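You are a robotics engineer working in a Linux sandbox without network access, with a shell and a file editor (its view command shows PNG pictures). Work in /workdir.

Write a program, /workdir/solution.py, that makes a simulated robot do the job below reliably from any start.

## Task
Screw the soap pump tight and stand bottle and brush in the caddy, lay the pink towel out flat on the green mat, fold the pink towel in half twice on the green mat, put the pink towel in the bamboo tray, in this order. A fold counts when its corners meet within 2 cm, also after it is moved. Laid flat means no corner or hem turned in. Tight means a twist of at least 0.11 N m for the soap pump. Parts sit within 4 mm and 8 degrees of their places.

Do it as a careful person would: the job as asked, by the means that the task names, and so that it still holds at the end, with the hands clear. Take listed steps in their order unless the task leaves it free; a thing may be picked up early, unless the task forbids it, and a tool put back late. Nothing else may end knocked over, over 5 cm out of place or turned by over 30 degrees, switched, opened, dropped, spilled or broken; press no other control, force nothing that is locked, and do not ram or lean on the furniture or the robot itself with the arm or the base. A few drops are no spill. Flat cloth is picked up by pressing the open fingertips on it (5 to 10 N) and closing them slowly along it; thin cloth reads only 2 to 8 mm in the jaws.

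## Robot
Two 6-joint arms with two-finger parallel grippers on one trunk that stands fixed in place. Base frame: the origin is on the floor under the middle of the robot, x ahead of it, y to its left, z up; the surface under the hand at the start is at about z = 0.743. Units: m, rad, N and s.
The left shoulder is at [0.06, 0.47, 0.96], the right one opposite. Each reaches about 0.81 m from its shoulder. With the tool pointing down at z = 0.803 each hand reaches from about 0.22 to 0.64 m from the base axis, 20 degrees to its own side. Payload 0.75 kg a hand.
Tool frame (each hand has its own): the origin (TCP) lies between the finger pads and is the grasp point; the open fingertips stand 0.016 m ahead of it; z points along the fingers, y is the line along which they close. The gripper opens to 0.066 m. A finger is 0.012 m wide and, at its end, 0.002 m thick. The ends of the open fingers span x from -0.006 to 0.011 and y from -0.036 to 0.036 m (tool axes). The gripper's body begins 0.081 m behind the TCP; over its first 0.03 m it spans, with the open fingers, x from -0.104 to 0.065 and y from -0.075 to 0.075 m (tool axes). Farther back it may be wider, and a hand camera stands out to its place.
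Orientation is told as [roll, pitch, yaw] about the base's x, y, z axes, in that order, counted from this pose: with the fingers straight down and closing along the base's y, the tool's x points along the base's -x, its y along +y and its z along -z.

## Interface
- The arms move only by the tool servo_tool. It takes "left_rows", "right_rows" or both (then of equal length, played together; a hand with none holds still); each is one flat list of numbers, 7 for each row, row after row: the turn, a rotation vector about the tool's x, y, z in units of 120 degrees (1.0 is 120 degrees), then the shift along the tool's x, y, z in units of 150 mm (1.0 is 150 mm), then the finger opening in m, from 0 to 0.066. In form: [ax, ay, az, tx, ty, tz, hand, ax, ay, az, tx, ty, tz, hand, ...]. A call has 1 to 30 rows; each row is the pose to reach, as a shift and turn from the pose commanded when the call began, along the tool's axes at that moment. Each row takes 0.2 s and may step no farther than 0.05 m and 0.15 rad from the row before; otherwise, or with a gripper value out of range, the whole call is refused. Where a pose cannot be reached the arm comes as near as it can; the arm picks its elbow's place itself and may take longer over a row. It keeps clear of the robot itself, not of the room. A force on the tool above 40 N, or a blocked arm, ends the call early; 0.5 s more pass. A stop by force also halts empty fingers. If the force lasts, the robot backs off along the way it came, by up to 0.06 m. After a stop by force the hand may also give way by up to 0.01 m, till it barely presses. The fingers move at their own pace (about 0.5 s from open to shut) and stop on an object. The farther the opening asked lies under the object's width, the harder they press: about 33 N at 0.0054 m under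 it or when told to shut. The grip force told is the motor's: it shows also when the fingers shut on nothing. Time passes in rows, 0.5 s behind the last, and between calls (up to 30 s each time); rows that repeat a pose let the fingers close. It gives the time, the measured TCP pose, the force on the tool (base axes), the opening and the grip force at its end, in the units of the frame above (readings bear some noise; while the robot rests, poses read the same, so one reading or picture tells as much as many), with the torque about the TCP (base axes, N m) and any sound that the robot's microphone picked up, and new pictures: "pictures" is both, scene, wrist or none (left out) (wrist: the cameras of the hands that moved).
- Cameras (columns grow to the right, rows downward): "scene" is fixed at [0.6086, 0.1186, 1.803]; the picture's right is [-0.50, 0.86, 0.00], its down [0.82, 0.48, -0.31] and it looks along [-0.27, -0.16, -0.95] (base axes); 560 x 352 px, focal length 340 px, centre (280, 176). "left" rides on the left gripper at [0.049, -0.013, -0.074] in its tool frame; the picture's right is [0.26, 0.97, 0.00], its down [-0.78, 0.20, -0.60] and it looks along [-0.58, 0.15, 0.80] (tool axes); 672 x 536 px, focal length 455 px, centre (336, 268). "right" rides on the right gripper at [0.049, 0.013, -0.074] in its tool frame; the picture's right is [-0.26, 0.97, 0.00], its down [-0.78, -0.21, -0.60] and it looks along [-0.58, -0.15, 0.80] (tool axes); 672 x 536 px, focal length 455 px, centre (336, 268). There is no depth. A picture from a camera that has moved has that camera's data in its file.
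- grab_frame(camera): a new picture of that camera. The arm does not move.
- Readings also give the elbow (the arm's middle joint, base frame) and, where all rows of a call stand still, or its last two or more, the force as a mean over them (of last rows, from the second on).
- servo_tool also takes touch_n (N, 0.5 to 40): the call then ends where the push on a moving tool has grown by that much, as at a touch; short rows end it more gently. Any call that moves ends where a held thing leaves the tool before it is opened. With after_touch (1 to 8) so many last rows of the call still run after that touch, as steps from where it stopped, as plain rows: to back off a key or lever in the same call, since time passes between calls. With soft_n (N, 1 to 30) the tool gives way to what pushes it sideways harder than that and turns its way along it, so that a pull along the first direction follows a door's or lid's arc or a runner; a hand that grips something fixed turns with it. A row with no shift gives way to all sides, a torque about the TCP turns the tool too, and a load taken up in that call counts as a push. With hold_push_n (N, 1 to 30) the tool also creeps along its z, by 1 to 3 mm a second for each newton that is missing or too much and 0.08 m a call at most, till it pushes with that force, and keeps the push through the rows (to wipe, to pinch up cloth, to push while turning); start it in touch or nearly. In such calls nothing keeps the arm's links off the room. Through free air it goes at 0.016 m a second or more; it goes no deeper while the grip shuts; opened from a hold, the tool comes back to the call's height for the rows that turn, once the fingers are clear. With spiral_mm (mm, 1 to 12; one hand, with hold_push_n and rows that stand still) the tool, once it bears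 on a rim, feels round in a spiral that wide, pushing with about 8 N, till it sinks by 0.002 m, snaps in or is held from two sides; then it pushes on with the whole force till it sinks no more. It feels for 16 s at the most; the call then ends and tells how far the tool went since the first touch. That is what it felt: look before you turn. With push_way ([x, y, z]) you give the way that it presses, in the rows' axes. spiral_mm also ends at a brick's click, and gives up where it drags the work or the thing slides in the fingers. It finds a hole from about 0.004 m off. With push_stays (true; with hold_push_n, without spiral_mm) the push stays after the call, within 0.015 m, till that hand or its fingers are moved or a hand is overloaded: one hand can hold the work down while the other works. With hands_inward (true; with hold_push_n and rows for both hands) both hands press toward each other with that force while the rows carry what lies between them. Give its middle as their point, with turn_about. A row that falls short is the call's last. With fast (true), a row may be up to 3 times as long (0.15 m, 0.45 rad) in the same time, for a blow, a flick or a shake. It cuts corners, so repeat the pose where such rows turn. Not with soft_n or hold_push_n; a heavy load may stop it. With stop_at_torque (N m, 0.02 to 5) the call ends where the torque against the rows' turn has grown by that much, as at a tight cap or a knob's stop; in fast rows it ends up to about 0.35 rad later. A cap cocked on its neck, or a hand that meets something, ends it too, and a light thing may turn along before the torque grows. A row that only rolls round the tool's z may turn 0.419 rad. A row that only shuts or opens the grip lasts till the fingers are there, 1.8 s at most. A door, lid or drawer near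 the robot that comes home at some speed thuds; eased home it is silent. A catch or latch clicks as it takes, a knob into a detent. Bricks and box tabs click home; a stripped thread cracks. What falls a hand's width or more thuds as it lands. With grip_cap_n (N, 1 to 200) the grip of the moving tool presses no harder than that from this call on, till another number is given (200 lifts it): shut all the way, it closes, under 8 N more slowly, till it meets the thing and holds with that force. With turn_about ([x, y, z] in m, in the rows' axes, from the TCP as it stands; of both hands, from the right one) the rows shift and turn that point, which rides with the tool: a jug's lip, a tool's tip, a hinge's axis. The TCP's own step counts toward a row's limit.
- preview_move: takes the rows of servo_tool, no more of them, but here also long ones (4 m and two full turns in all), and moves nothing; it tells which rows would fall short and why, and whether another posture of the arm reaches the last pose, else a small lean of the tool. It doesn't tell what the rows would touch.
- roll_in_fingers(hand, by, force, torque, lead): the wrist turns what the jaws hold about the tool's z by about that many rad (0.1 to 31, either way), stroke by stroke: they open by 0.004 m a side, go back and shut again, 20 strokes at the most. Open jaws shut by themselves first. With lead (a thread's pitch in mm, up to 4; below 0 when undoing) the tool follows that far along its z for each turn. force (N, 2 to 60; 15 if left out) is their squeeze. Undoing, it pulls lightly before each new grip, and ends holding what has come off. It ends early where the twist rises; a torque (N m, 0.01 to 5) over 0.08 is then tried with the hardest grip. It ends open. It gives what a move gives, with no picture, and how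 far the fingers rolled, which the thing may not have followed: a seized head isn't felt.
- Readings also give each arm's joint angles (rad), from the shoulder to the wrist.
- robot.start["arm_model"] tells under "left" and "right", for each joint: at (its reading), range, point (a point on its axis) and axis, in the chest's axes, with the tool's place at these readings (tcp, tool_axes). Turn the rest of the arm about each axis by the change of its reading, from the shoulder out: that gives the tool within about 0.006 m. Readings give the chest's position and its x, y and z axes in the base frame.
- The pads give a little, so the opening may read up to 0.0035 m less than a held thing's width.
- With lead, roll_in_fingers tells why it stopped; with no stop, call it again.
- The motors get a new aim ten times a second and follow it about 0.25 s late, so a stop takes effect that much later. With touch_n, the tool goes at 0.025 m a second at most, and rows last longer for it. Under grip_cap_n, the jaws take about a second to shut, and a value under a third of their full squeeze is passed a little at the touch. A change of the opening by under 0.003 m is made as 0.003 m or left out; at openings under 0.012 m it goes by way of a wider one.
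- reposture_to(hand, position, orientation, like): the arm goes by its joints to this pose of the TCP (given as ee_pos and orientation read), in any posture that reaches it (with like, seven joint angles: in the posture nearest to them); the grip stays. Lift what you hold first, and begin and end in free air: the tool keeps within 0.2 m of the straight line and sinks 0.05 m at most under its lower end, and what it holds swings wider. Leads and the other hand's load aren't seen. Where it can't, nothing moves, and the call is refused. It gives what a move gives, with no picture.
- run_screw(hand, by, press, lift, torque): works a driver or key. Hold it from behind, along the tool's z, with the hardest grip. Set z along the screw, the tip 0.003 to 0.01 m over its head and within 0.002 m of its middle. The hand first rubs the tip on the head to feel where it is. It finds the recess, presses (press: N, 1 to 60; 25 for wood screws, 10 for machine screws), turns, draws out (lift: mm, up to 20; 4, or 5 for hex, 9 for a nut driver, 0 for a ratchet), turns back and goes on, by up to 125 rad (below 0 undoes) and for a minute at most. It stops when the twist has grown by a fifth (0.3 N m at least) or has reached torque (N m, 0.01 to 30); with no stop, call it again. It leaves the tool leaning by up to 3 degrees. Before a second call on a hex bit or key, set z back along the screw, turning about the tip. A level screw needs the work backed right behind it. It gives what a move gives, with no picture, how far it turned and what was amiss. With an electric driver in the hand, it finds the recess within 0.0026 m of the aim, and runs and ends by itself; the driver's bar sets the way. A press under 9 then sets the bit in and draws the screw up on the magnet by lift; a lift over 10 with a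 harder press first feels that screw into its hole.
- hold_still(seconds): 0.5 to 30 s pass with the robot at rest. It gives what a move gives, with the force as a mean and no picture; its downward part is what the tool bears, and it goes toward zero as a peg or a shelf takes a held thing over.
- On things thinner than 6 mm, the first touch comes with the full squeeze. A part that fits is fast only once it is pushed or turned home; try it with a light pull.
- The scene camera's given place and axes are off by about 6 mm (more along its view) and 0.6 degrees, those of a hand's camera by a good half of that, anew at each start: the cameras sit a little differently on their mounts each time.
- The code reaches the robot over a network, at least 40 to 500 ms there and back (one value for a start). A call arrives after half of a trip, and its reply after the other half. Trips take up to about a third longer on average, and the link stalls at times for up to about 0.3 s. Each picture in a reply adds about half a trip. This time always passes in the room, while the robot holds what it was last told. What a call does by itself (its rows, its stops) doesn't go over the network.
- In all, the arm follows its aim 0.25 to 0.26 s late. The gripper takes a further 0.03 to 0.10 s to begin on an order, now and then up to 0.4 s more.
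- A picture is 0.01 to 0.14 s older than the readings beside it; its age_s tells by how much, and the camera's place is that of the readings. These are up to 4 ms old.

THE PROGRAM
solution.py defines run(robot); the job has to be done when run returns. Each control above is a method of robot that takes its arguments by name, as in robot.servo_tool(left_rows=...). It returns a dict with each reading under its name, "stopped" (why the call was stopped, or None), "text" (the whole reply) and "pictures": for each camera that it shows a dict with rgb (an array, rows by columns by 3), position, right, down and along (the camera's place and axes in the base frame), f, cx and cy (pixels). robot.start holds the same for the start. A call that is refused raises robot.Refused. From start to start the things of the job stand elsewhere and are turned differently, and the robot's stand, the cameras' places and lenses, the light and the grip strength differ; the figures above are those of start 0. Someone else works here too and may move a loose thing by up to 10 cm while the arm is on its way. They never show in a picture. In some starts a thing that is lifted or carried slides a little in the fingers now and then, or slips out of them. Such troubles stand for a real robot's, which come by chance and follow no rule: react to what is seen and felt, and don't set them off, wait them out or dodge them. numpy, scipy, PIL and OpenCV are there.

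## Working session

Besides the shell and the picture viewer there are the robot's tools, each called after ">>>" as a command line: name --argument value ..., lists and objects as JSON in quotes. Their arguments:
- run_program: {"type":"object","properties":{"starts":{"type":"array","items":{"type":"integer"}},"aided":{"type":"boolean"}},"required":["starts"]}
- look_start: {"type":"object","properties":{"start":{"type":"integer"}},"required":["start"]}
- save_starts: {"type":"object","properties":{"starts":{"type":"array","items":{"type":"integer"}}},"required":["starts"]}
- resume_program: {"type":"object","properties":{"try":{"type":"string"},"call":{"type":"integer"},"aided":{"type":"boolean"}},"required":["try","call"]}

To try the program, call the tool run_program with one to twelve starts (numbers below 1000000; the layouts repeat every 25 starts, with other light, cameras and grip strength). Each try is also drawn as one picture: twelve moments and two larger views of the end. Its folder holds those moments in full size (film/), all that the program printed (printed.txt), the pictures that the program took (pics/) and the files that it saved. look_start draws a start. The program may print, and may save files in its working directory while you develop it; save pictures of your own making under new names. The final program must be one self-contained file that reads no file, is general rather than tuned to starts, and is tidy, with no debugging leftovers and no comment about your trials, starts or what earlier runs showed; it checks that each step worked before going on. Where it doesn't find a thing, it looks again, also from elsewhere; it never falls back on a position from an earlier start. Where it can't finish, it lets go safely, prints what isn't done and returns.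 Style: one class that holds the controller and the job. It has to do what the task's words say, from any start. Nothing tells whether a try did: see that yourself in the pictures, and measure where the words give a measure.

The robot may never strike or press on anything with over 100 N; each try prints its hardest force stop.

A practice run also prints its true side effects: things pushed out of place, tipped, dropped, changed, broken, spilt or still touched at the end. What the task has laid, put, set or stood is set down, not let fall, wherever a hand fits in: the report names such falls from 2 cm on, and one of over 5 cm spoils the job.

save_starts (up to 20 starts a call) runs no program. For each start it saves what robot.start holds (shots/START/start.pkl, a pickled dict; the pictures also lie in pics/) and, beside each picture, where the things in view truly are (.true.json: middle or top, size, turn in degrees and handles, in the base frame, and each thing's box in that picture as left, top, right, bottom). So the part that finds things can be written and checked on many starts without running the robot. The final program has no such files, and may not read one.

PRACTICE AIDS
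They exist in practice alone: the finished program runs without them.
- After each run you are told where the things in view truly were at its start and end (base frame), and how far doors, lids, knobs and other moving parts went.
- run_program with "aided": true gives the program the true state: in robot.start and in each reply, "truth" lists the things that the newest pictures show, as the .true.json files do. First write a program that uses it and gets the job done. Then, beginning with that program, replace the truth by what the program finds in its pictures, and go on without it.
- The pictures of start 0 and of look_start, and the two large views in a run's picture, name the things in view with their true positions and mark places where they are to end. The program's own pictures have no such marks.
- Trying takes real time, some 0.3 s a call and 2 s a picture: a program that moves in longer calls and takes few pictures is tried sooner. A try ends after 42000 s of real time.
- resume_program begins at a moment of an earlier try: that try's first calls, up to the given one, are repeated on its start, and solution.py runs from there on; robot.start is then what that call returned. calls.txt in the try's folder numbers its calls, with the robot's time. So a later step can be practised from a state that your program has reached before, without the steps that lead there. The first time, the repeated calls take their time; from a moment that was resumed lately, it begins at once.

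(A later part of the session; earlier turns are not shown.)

```bash
cd /workdir/dev; wc -l src/*; cat build.sh; cat src/a_head.py; cat src/c_cloth.py
```

```text
   331 src/a_head.py
   281 src/b_things.py
   179 src/c_cloth.py
   335 src/j_motion.py
   472 src/m_things.py
   548 src/p_towel.py
     4 src/z_run.py
  2150 total
#!/bin/bash
# build.sh [experiment]  -> solution.py
cd /workdir/dev
for f in /workdir/runs/*/cal_*.pkl; do [ -f "$f" ] && cp -n "$f" cal/$(basename $f | sed 's/^cal_//'); done
cat src/[a-y]_*.py > lib.py
cat lib.py src/z_run.py | python3 strip.py > final.py
if [ -n "$1" ]; then cat lib.py devbase.py exp/$1.py > ../solution.py; else cp final.py ../solution.py; fi
python3 -m py_compile final.py ../solution.py && echo built $1 $(date)
"""Screws the pump on the soap bottle, fills the caddy, then spreads, folds and stows the towel."""
from contextlib import suppress
from itertools import combinations
from types import SimpleNamespace

import cv2
import numpy as np
from scipy.ndimage import (binary_dilation, binary_fill_holes, gaussian_filter, gaussian_filter1d,
                           gaussian_gradient_magnitude, map_coordinates)
from scipy.optimize import least_squares
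from scipy.spatial.transform import Rotation

STEPS = ("screw the soap pump tight", "stand the bottle in the caddy", "stand the brush in the caddy",
         "lay the towel out flat", "fold the towel twice", "put the towel in the tray")
HANDS = ("left", "right")
SIDE = {"left": 1.0, "right": -1.0}
UP = np.array([0.0, 0.0, 1.0])
DOWNWARD = np.diag([-1.0, 1.0, -1.0])
OPEN = 0.066
TIP = 0.0165                # fingertips ahead of the TCP
PAD_X = 0.0025              # middle of the pads along the tool's x
TABLE_Z, MAT_Z = 0.740, 0.743
MAT_HALF = np.array([0.185, 0.26])
TRAY_HALF = np.array([0.145, 0.105])
TOWEL = np.array([0.297, 0.435])
LAYER = 0.006               # thickness of the towel
CORNERS_MEET = 0.018        # the 2 cm that are allowed, less the cameras' error
INSET = 0.018               # of a grip from the corner of the towel
FINGERTIP = np.array([0.0035, 0.0, TIP])
TIGHT = 0.21                # N m on the wrist: the twist that is asked for, and the joint's own friction
PRESS = 0.005               # aiming this far under a surface presses it with about 7 N
SAFE_Z = 0.94               # above everything on the table
PLATFORM_X, PLATFORM_Z = 0.175, 0.84
BASE_RADIUS = 0.1           # kept free round each shoulder
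CELL = 0.002                # of the map of the table
GRID = np.stack(np.meshgrid(np.arange(0.17, 0.87, CELL), np.arange(-0.64, 0.46, CELL), 0.0, indexing="ij"), -1)[:, :, 0]

# Straight edges of a finger as the hand's camera sees them (tool axes, y counted from the pad).
FINGER_EDGES = np.array([[[-1.25, 0.0, 16.5], [-21.7, 5.67, -40.0]],
                         [[-1.25, 0.0, 16.5], [2.8, 0.0, 16.7]],
                         [[8.42, 2.24, 16.9], [16.0, 17.8, -20.0]]]) / 1000
# Joint angles from which a hand's camera sees several edges of the mat.
SURVEY_POSTURES = np.array([[1.0, -0.3, 2.3, 0.0, 0.5, 2.0], [0.3, 0.6, 0.8, 0.9, 1.6, 1.5],
                            [1.1, -0.3, 2.3, -0.8, 1.0, 0.0], [0.0, 0.5, 1.4, 0.6, 1.9, -1.1],
                            [0.1, -0.7, 2.5, 0.5, 0.7, -2.6]])
PARK_POSTURE = np.array([-0.5, -0.45, 1.95, 0.0, 1.55, 0.0])
# Spots on the mat that suit the arms' reach: for the bottle, for whatever lies, and for small things that stand.
BOTTLE_SPOT, LYING_SPOT, STANDING_SPOT = np.array([[0.31, 0.03, MAT_Z], [0.35, 0.175, MAT_Z], [0.45, 0.11, MAT_Z]])


# ---------------------------------------------------------------- geometry

def turn(vector):
    return cv2.Rodrigues(np.asarray(vector, float))[0]


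def turn_of(matrix):
    return Rotation.from_matrix(matrix).as_rotvec()


def turn_between(first, second):
    axis = np.cross(first, second)
    return unit(axis) * np.arctan2(norm(axis), first @ second)


def resampled(rows, count):
    """So many rows in even steps along these, without the first."""
    times = np.linspace(0, len(rows) - 1, count + 1)[1:]
    return np.array([np.interp(times, np.arange(len(rows)), column) for column in rows.T]).T


def about_z(angle):
    c, s = np.cos(angle), np.sin(angle)
    return np.array([[c, -s, 0], [s, c, 0], [0, 0, 1]])


def about_y(angle):
    c, s = np.cos(angle), np.sin(angle)
    return np.array([[c, 0, s], [0, 1, 0], [-s, 0, c]])


def norm(vector):
    return np.linalg.norm(vector, axis=-1)


def unit(vector):
    return vector / (norm(vector)[..., None] + 1e-12)


def wrap(angle, period=2 * np.pi):
    return (angle + period / 2) % period - period / 2


def heading(vector):
    return np.arctan2(vector[1], vector[0])


def level(angle):
    return np.array([np.cos(angle), np.sin(angle), 0.0])


def at_height(point, z):
    return np.array([point[0], point[1], z])


def tool_axes(yaw, lean=0.0, toward=None):
    """Fingers down and turned by yaw, then swung by lean toward a heading (default: the yaw)."""
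    toward = yaw if toward is None else toward
    return turn(lean * level(toward - np.pi / 2)) @ about_z(yaw) @ DOWNWARD


def leanings(yaw, out, most):
    """Tool axes that face along a heading or against it, each after its cost. They lean outward, or along the heading."""
    return [(lean + 20 * flip + 0.1 * k, tool_axes(yaw + flip * np.pi, np.radians(lean), toward))
            for lean in range(0, most, 4) for flip in (0, 1) for k, toward in enumerate((out, yaw, yaw + np.pi))]


def arm_links(model, chest):
    """Link lengths and joint senses of an arm, from the robot's own description."""
    points, axes, angles = np.array(model["point"]), np.array(model["axis"]), np.array(model["at"])
    upper, fore, hand = points[3] - points[1], points[5] - points[3], model["tcp"] - points[5]
    sense = np.sign([axes[0, 2], 1, 1, axes[4] @ fore, 1, axes[6] @ hand])
    bend = np.arctan2(upper @ level(angles[0] * sense[0]), upper[2]) - angles[1]
    return SimpleNamespace(shoulder=points[1] + chest, upper=norm(upper), bend=bend, fore=norm(fore),
                           hand=norm(hand), sense=sense, limits=np.delete(model["range"], 2, 0))


def arm_points(links, joints):
    """Elbow, wrist, TCP and tool axes at these joint angles."""
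    a = joints * links.sense
    waist = about_z(a[0])
    elbow = links.shoulder + links.upper * (waist @ about_y(a[1] + links.bend))[:, 2]
    forearm = waist @ about_y(a[1] + a[2])
    wrist = elbow + links.fore * forearm[:, 2]
    axes = forearm @ about_z(a[3]) @ about_y(a[4]) @ about_z(a[5])
    return elbow, wrist, wrist + links.hand * axes[:, 2], axes


def forward(links, joints):
    return arm_points(links, joints)[2:]


def inverse(links, position, axes, near, margin=0.0):
    """The joint angles nearest to `near` that give this pose; None where there are none."""
    reach = position - links.hand * axes[:, 2] - links.shoulder
    radius, span = np.hypot(reach[0], reach[1]), norm(reach)
    cosine = (links.upper ** 2 + span ** 2 - links.fore ** 2) / (2 * links.upper * span)
    if abs(cosine) > 1:
        return None
    upper = np.arctan2(radius, reach[2]) - np.arccos(cosine)
    fore = np.arctan2(radius - links.upper * np.sin(upper), reach[2] - links.upper * np.cos(upper))
    rest = (about_z(heading(reach)) @ about_y(fore)).T @ axes
    options = []
    for flip in (1, -1):
        roll = np.arctan2(flip * rest[1, 2], flip * rest[0, 2])
        pitch = flip * np.arccos(np.clip(rest[2, 2], -1, 1))
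        spin = heading(((about_z(roll) @ about_y(pitch)).T @ rest)[:, 0])
        joints = links.sense * [heading(reach), upper - links.bend, fore - upper + links.bend, roll, pitch, spin]
        if np.all(joints > links.limits[:, 0] + margin) and np.all(joints < links.limits[:, 1] - margin):
            options.append(joints)
    return min(options, key=lambda joints: norm(joints - near), default=None)


def steps_between(links, first, last, turn_limit):
    """Into how many even steps of the joints a move has to be split, so that the robot accepts each as a row."""
    for count in range(1, 100):
        poses = [forward(links, joints) for joints in np.linspace(first, last, count + 1)]
        if all(alike(before, after, 0.048, turn_limit) for before, after in zip(poses, poses[1:])):
            break
    return count


def sag_and_friction(links, joints):
    """How far each soft joint hangs from its command, and half the width of its friction band."""
    elbow, wrist, tcp, _ = arm_points(links, joints)
    out = level(joints[0] * links.sense[0])
    r_elbow, r_wrist, r_tcp = ((point - links.shoulder) @ out for point in (elbow, wrist, tcp))
    on_shoulder = 7.6 * r_elbow + 7.6 * r_wrist + 3.9 * r_tcp
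    on_elbow = 7.6 * (r_wrist - r_elbow) + 3.9 * (r_tcp - r_elbow)
    sag = np.array([0, 3.4 * on_shoulder, 1.5 * on_elbow, 0, 0, 0])
    band = np.array([3, 3 + 2.2 * abs(on_shoulder), 5 + 2 * abs(on_elbow), 4, 6, 4])
    return sag / 1000, band / 1000


# ---------------------------------------------------------------- pictures

def project(view, points):
    local = (points - view.position) @ view.axes
    return local[..., :2] / np.maximum(local[..., 2:], 1e-3) * view.f + view.centre


def rays(view, pixels):
    flat = (np.asarray(pixels, float) - view.centre) / view.f
    return np.concatenate([flat, np.ones(flat.shape[:-1] + (1,))], -1) @ view.axes.T


def on_plane(view, pixels, z):
    ray = rays(view, pixels)
    return view.position + ray * ((z - view.position[2]) / np.minimum(ray[..., 2:], -1e-3))


def shifted(view, change):
    """The view with its camera moved and turned by a small change (base axes)."""
    return SimpleNamespace(**{**vars(view), "position": view.position + change[:3],
                              "axes": turn(change[3:6]) @ view.axes})


def sample(image, pixels):
    where = [pixels[..., 1], pixels[..., 0]]
    if image.ndim == 2:
        return map_coordinates(image, where, order=1, mode="nearest")
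    return np.stack([map_coordinates(plane, where, order=1, mode="nearest") for plane in np.moveaxis(image, 2, 0)], -1)


def within(image, pixels, border=2):
    return np.all((pixels >= border) & (pixels <= np.array(image.shape[1::-1]) - 1 - border), axis=-1)


def colours(rgb, white=1.0, blur=0.8):
    """Brightness, redness and blueness (both as logarithms against green) of a picture."""
    image = (cv2.GaussianBlur(rgb.astype(np.float32), (0, 0), blur) + 2) / np.float32(white)
    return image[..., 1], np.log(image[..., 0] / image[..., 1]), np.log(image[..., 2] / image[..., 1])


def opened(mask, size):
    return cv2.morphologyEx(mask.astype(np.uint8), cv2.MORPH_OPEN, np.ones((size, size), np.uint8))


def blobs(mask, least):
    """The connected parts of a mask with at least so many pixels, the largest first."""
    count, labels, stats, _ = cv2.connectedComponentsWithStats(mask.astype(np.uint8))
    order = sorted(range(1, count), key=lambda k: -stats[k, cv2.CC_STAT_AREA])
    return [labels == k for k in order if stats[k, cv2.CC_STAT_AREA] >= least]


def outline(mask):
    contours = cv2.findContours(mask.astype(np.uint8), cv2.RETR_EXTERNAL, cv2.CHAIN_APPROX_NONE)[0]
    return max(contours, key=len)[:, 0].astype(float)


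def peak_places(profiles):
    """For each row, where its highest value lies, to a fraction of a sample."""
    best = np.clip(np.argmax(profiles, 1), 1, profiles.shape[1] - 2)
    before, top, after = (profiles[np.arange(len(best)), best + k] for k in (-1, 0, 1))
    return best + np.clip(0.5 * (before - after) / np.minimum(before - 2 * top + after, -1e-9), -1, 1)


def table_colour(views):
    """Roughly how the bare table looks to a camera: it is the brightest large thing where the table is."""
    seen = []
    for view in views:
        pixels = project(view, GRID[::5, ::5] + TABLE_Z * UP)
        seen.append(sample(view.rgb.astype(np.float32), pixels[within(view.rgb, pixels)]))
    seen = np.vstack(seen)
    return np.median(seen[seen[:, 1] >= np.percentile(seen[:, 1], 80)], 0)


def green_mask(rgb, white):
    bright, red, blue = colours(rgb, white, 1.0)
    return opened((red + blue < -0.22) & (red < -0.08) & (red > -0.52) & (blue < 0) & (bright > 0.16), 5)


def mat_border(rgb, white, reach):
    """Pixels on the border between the green mat and the table, and the table's colour there."""
    image = cv2.GaussianBlur(rgb.astype(np.float32), (0, 0), 1.0) + 2
    steps = np.linspace(-reach, reach, 21)
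    pixels, table = [np.zeros((0, 2))], [np.zeros((0, 3))]
    for part in blobs(green_mask(rgb, white), 1500):
        border = gaussian_filter1d(outline(part), 3, axis=0, mode="wrap")
        normal = unit(np.roll(border, -3, 0) - np.roll(border, 3, 0))[::5, ::-1] * [-1, 1]
        lines = border[::5, None] + normal[:, None] * steps[:, None]
        seen = sample(image, lines)
        inner, outer = seen[:, :3, 0].mean(1), seen[:, -4:].mean(1)
        good = within(rgb, lines).all(1) & (outer[:, 0] > 1.6 * inner) & (np.ptp(np.log(outer / white), axis=1) < 0.2)
        place = (peak_places(np.gradient(seen[..., 0], axis=1)) - 10) * reach / 10
        pixels.append((border[::5] + normal * place[:, None])[good])
        table.append(outer[good])
    return np.vstack(pixels), np.vstack(table)


def mat_corners(mat):
    flat = np.array([[-1, -1], [1, -1], [1, 1], [-1, 1]]) * MAT_HALF @ about_z(mat[2])[:2, :2].T + mat[:2]
    return np.c_[flat, np.full(4, MAT_Z)]


def border_misfit(view, pixels, mat):
    """Distance in pixels from each border pixel to the nearest edge of the mat."""
    corners = mat_corners(mat) - view.position
    planes = np.cross(corners, np.roll(corners, -1, 0))
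    misfit = rays(view, pixels) @ (planes / norm((planes @ view.axes)[:, :2])[:, None]).T * view.f
    return misfit[np.arange(len(misfit)), np.argmin(np.abs(misfit), 1)]


def finger_edges(opening):
    edges = FINGER_EDGES + [0, opening / 2, 0]
    return np.vstack([edges, edges * [1, -1, 1]])


def fit_mount(camera, image):
    """Corrects a hand camera's place in the tool frame from the open fingers' outline in a picture."""
    edges, change = finger_edges(OPEN), np.zeros(6)
    which = np.repeat(np.arange(6), [40, 8, 40] * 2)
    along = np.concatenate([np.linspace(0.1, 1, 40), np.linspace(0.3, 1.6, 8), np.linspace(0.1, 1, 40)] * 2)
    points = edges[which, 0] + (edges[which, 1] - edges[which, 0]) * along[:, None]
    inside = np.array([[0.004, sign * (OPEN / 2 + 0.003), -0.005] for sign in np.repeat([1, -1], 3)])

    def lines(view):
        ends = project(view, edges)
        normal = unit(ends[:, 1] - ends[:, 0])[:, ::-1] * [-1, 1]
        return ends[:, 0], normal * np.sign(np.sum((ends[:, 0] - project(view, inside)) * normal, 1))[:, None]

    for reach in (50, 20, 6, 3):
        view = shifted(camera, change)
        steps = np.arange(-reach, reach + 0.1, 0.5)
        start, normal = project(view, points), lines(view)[1][which]
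        across = start[:, None] + normal[:, None] * steps[:, None]
        seen = sample(image, across)
        rise = np.gradient(np.log(seen + 10) if reach > 6 else seen, axis=1)
        good = within(image, start, 8) & (seen[:, -1] > 1.3 * seen.min(1))
        found = start + normal * (peak_places(rise) * 0.5 - reach)[:, None]

        def misfit(x):
            origin, outward = lines(shifted(camera, x))
            distance = np.sum((found - origin[which]) * outward[which], 1)
            return np.r_[distance[good], x / ([0.006] * 3 + [0.008] * 3)]

        change = least_squares(misfit, change, loss="soft_l1" if reach > 6 else "cauchy",
                               f_scale=max(reach / 20, 0.5), x_scale=0.002).x
    return shifted(camera, change)



# ---------------------------------------------------------------- the towel in pictures

def finger_mask(view):
    """The part of a hand camera's picture that its own fingers hide."""
    mask = np.zeros(view.rgb.shape[:2], np.uint8)
    if view.name != "scene":
        for edges in finger_edges(view.opening).reshape(2, 3, 2, 3):
            ends = project(view.mount, edges)
            far = ends[:, 0] + 2000 * unit(ends[:, 1] - ends[:, 0])
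            cv2.fillConvexPoly(mask, cv2.convexHull(np.int32([ends[0, 0], ends[2, 0], far[0], far[2]])), 1)
    return cv2.dilate(mask, np.ones((13, 13), np.uint8)) > 0


def pink_mask(view):
    bright, red, blue = colours(view.rgb, view.white)
    pink = (red > 0.12) & (red + blue > 0.14) & (blue > -0.12) & (bright * np.expm1(red) > 0.05)
    return (opened(pink, 3) > 0) & ~finger_mask(view)


def cloth_map(views, z):
    """Two maps of the table: where the towel is, and where it surely is not. Later views overrule earlier ones."""
    cloth, bare = np.zeros((2,) + GRID.shape[:2], bool)
    for view in views:
        pixels = project(view, GRID + z * UP)
        pink = pink_mask(view)
        bright = colours(view.rgb, view.white)[0]
        clear = ((green_mask(view.rgb, view.white) > 0) | (bright > 0.5)) & ~finger_mask(view)
        known = cv2.morphologyEx((clear | pink).astype(np.uint8), cv2.MORPH_CLOSE, np.ones((7, 7), np.uint8))
        known = within(pink, pixels) & (sample(known.astype(np.float32), pixels) > 0.99)
        pink = sample(pink.astype(np.float32), pixels) > 0.5
        cloth, bare = np.where(known, pink, cloth), np.where(known, ~pink, bare)
    parts = blobs(cloth, 150)
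    if not parts:
        raise RuntimeError("the towel is not in view")
    return binary_fill_holes(parts[0]), bare


def cloth_tip(cloth, direction, near=None):
    """The point of the cloth that lies farthest in a direction, and the way from it into the cloth."""
    points = GRID[cloth]
    if near is not None:
        points = points[norm(points[:, :2] - near[:2]) < 0.06]
    if len(points) < 50:
        raise RuntimeError("the towel's corner is not in view")
    for _ in range(2):
        tip = points[np.argsort(points @ direction)[-3:]].mean(0)
        direction = unit(tip - points[norm(points - tip) < 0.035].mean(0))
        points = points[norm(points - tip) < 0.05]
    return tip, -direction


def edge_strength(view, start, direction, z):
    """How clearly an edge runs across the cloth from a point, about in a direction."""
    image = np.log(cv2.GaussianBlur(view.rgb.sum(2, dtype=np.float32), (0, 0), 0.6) + 10)
    inside = cv2.erode(pink_mask(view).astype(np.uint8), np.ones((5, 5), np.uint8)).astype(np.float32)
    best = 0.0
    for angle in heading(direction) + np.radians(np.arange(-14, 15)):
        pixels = project(view, at_height(start, z) + np.arange(0.015, 0.06, 0.002)[:, None, None] * level(angle)
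                         + np.arange(-0.008, 0.0081, 0.002)[:, None] * level(angle + np.pi / 2))
        bends = np.diff(sample(image, pixels), 2) * sample(inside, pixels).min(1, keepdims=True)
        best = max(best, np.abs(np.median(bends, 0)).max())
    return best


def top_flap(view, middle):
    """Of a towel laid down by two opposite corners: the side on which the upper flap's tip lies, and that tip.

    The upper flap's edge runs on across the lower one from the notch between the two tips."""
    cloth = cloth_map([view], MAT_Z + LAYER)[0]
    tips = {hand: cloth_tip(cloth & (SIDE[hand] * (GRID[..., 1] - middle) > 0), level(np.pi - 0.35 * SIDE[hand]))[0]
            for hand in HANDS}
    rim = GRID[tuple(np.int32(outline(cloth)).T[::-1])]
    span = tips["left"] - tips["right"]
    share, depth = (rim - tips["right"]) @ span / (span @ span), (rim - tips["right"]) @ np.cross(unit(span), UP)
    notch = rim[np.argmax(np.where((share > 0.2) & (share < 0.8) & (depth < 0.11), depth, -1))]
    hand = max(HANDS, key=lambda hand: edge_strength(view, notch, notch - tips[hand], MAT_Z + LAYER))
    return hand, tips[hand]


def sheet_of(cloth):
    """The smallest rectangle round the cloth: its pose and size, and the cloth's own corners in it."""
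    points = GRID[cloth] + MAT_Z * UP
    axes = about_z(wrap(np.radians(cv2.minAreaRect(np.float32(points[:, :2]))[2]), np.pi / 2))
    local = points @ axes
    low, high = np.percentile(local, [0.5, 99.5], axis=0)
    corners = {(i, k): points[np.argsort(local @ [i, k, 0])[-3:]].mean(0) for i in (-1, 1) for k in (-1, 1)}
    return SimpleNamespace(middle=axes @ (low + high) / 2, axes=axes, size=(high - low)[:2] / 0.99 + CELL,
                           corners=corners, points=points, area=len(points) * CELL ** 2)


def corner_angle(sheet, corner):
    """The angle between the cloth's two edges at a corner."""
    distance = norm(sheet.points - sheet.corners[corner])
    return np.sum((distance > 0.04) & (distance < 0.08)) * CELL ** 2 / ((0.08 ** 2 - 0.04 ** 2) / 2)


def has_open_edge(sheet, side):
    """Whether a whole long edge with two free corners lies within reach on the near (-1) or far (1) side."""
    length = norm(sheet.corners[side, 1] - sheet.corners[side, -1])
    return (sheet.area > 0.58 * TOWEL.prod() and abs(length - TOWEL[1] + 0.015) < 0.035
            and all(1.25 < corner_angle(sheet, (side, k)) < 2.0 and sheet.corners[side, k][0] > 0.22 for k in (-1, 1)))


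def lies_flat(sheet):
    """Whether the cloth shows the towel's full size, with four sharp corners."""
    gaps = [norm(corner - sheet.middle - sheet.axes @ [i * TOWEL[0] / 2, k * TOWEL[1] / 2, 0])
            for (i, k), corner in sheet.corners.items()]
    return sheet.area > 0.975 * TOWEL.prod() and max(gaps) < 0.016


def stack_corner(view, guess, ways):
    """Near a guess, between hems that face two ways: the corner of the top layer, and that of all layers together.

    Seen from the top layer outward, its hem is the first place where the picture darkens sharply."""
    steps = np.arange(-0.08, 0.06, 0.0005)
    pixels = project(view, guess + steps[:, None, None] * ways[0] + steps[:, None] * ways[1])
    shade = np.log(sample(view.rgb.sum(2, dtype=np.float32), pixels) + 10)
    bare = sample(pink_mask(view).astype(np.float32), pixels) < 0.5
    if bare[40:70, 40:70].mean() > 0.3 or bare[-30:, -30:].mean() < 0.7:
        raise RuntimeError("the towel's corner is not where it should be")
    hems = []
    for shade, bare in ((shade.T, bare.T), (shade, bare)):
        fall = np.maximum(-gaussian_filter(shade, (3, 1.3), order=(0, 1)), 0)
        sharp = fall - (np.roll(fall, 5, 1) + np.roll(fall, -5, 1)) / 2 > 0.016
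        last = np.argmax(bare & (steps > -0.05), 1)
        hems.append(steps[[np.minimum(np.argmax((sharp | bare) & (steps > -0.05), 1) + 2, last), last]])
    corners = np.full((2, 2), -0.025)
    for k in (0, 1) * 3:
        along = steps - corners[0, 1 - k]
        for layer, band in enumerate((np.abs(along + 0.015) < 0.01, np.abs(along + 0.024) < 0.012)):
            places, reach = hems[k][layer, band], along[band]
            half = len(places) // 2
            slant = np.median((places[-half:] - places[:half]) / (reach[-half:] - reach[:half]))
            corners[layer, k] = np.clip(np.median(places - np.clip(slant, -0.2, 0.2) * reach), -0.04, 0.055)
    return guess + corners[0] @ ways, guess + corners.max(0) @ ways


def corner_spread(view, top, outer, ways):
    """The greatest distance between the top layer's corner and those that stand out from under it."""
    steps = np.arange(-0.035, 0.015, 0.0005)
    points = outer + steps[:, None, None] * ways[0] + steps[:, None] * ways[1]
    points = points[sample(pink_mask(view).astype(np.float32), project(view, points)) > 0.5]
    tips = np.array([top] + [points[np.argsort(points @ (level(angle)[:2] @ ways))[-5:]].mean(0)
                             for angle in np.radians([20, 45, 70])])
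    return norm(tips[:, None] - tips).max()


def creased_share(view, corner, ways):
    """How much of the top of the folded towel, inward from a corner, shows a hem or a sharp crease."""
    steps = np.arange(0.02, 0.1, 0.001)
    pixels = project(view, corner - steps[:, None, None] * ways[0] - steps[:, None] * ways[1])
    shade = np.log(sample(view.rgb.sum(2, dtype=np.float32), pixels) + 10)
    hidden = (sample(finger_mask(view).astype(np.float32), pixels) > 0) | ~within(view.rgb, pixels)
    return np.mean((gaussian_gradient_magnitude(shade, 1) > 0.02) & ~binary_dilation(hidden, iterations=4))


def lowest_ray(view):
    """The line of sight to the lowest point of the hanging towel."""
    parts = blobs(pink_mask(view), 500)
    if not parts:
        raise RuntimeError("the towel slipped from the fingers")
    ray = unit(rays(view, outline(parts[0])))
    return view.position, unit(ray[np.argsort(ray[:, 2])[:8]].mean(0))


def hanging_middle(view, tip, way, height):
    """The hanging towel's tip, shifted across a way of approach toward the middle of the cloth within a height over it."""
    ray = rays(view, np.argwhere(pink_mask(view))[::7, ::-1])
    offsets = view.position + ray * ((tip - view.position) @ way / (ray @ way))[:, None] - tip
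    across = np.cross(way, UP)
    aside = np.r_[0, offsets[(offsets[:, 2] < height) & (norm(offsets) < 0.07)] @ across]
    return tip + np.clip(aside.mean(), -0.016, 0.016) * across


def meeting_point(lines, weights):
    """The point nearest to several lines, each given as (origin, direction)."""
    across = [weight * (np.eye(3) - np.outer(way, way)) for (_, way), weight in zip(lines, weights)]
    return np.linalg.solve(sum(across), sum(matrix @ origin for matrix, (origin, _) in zip(across, lines)))
```

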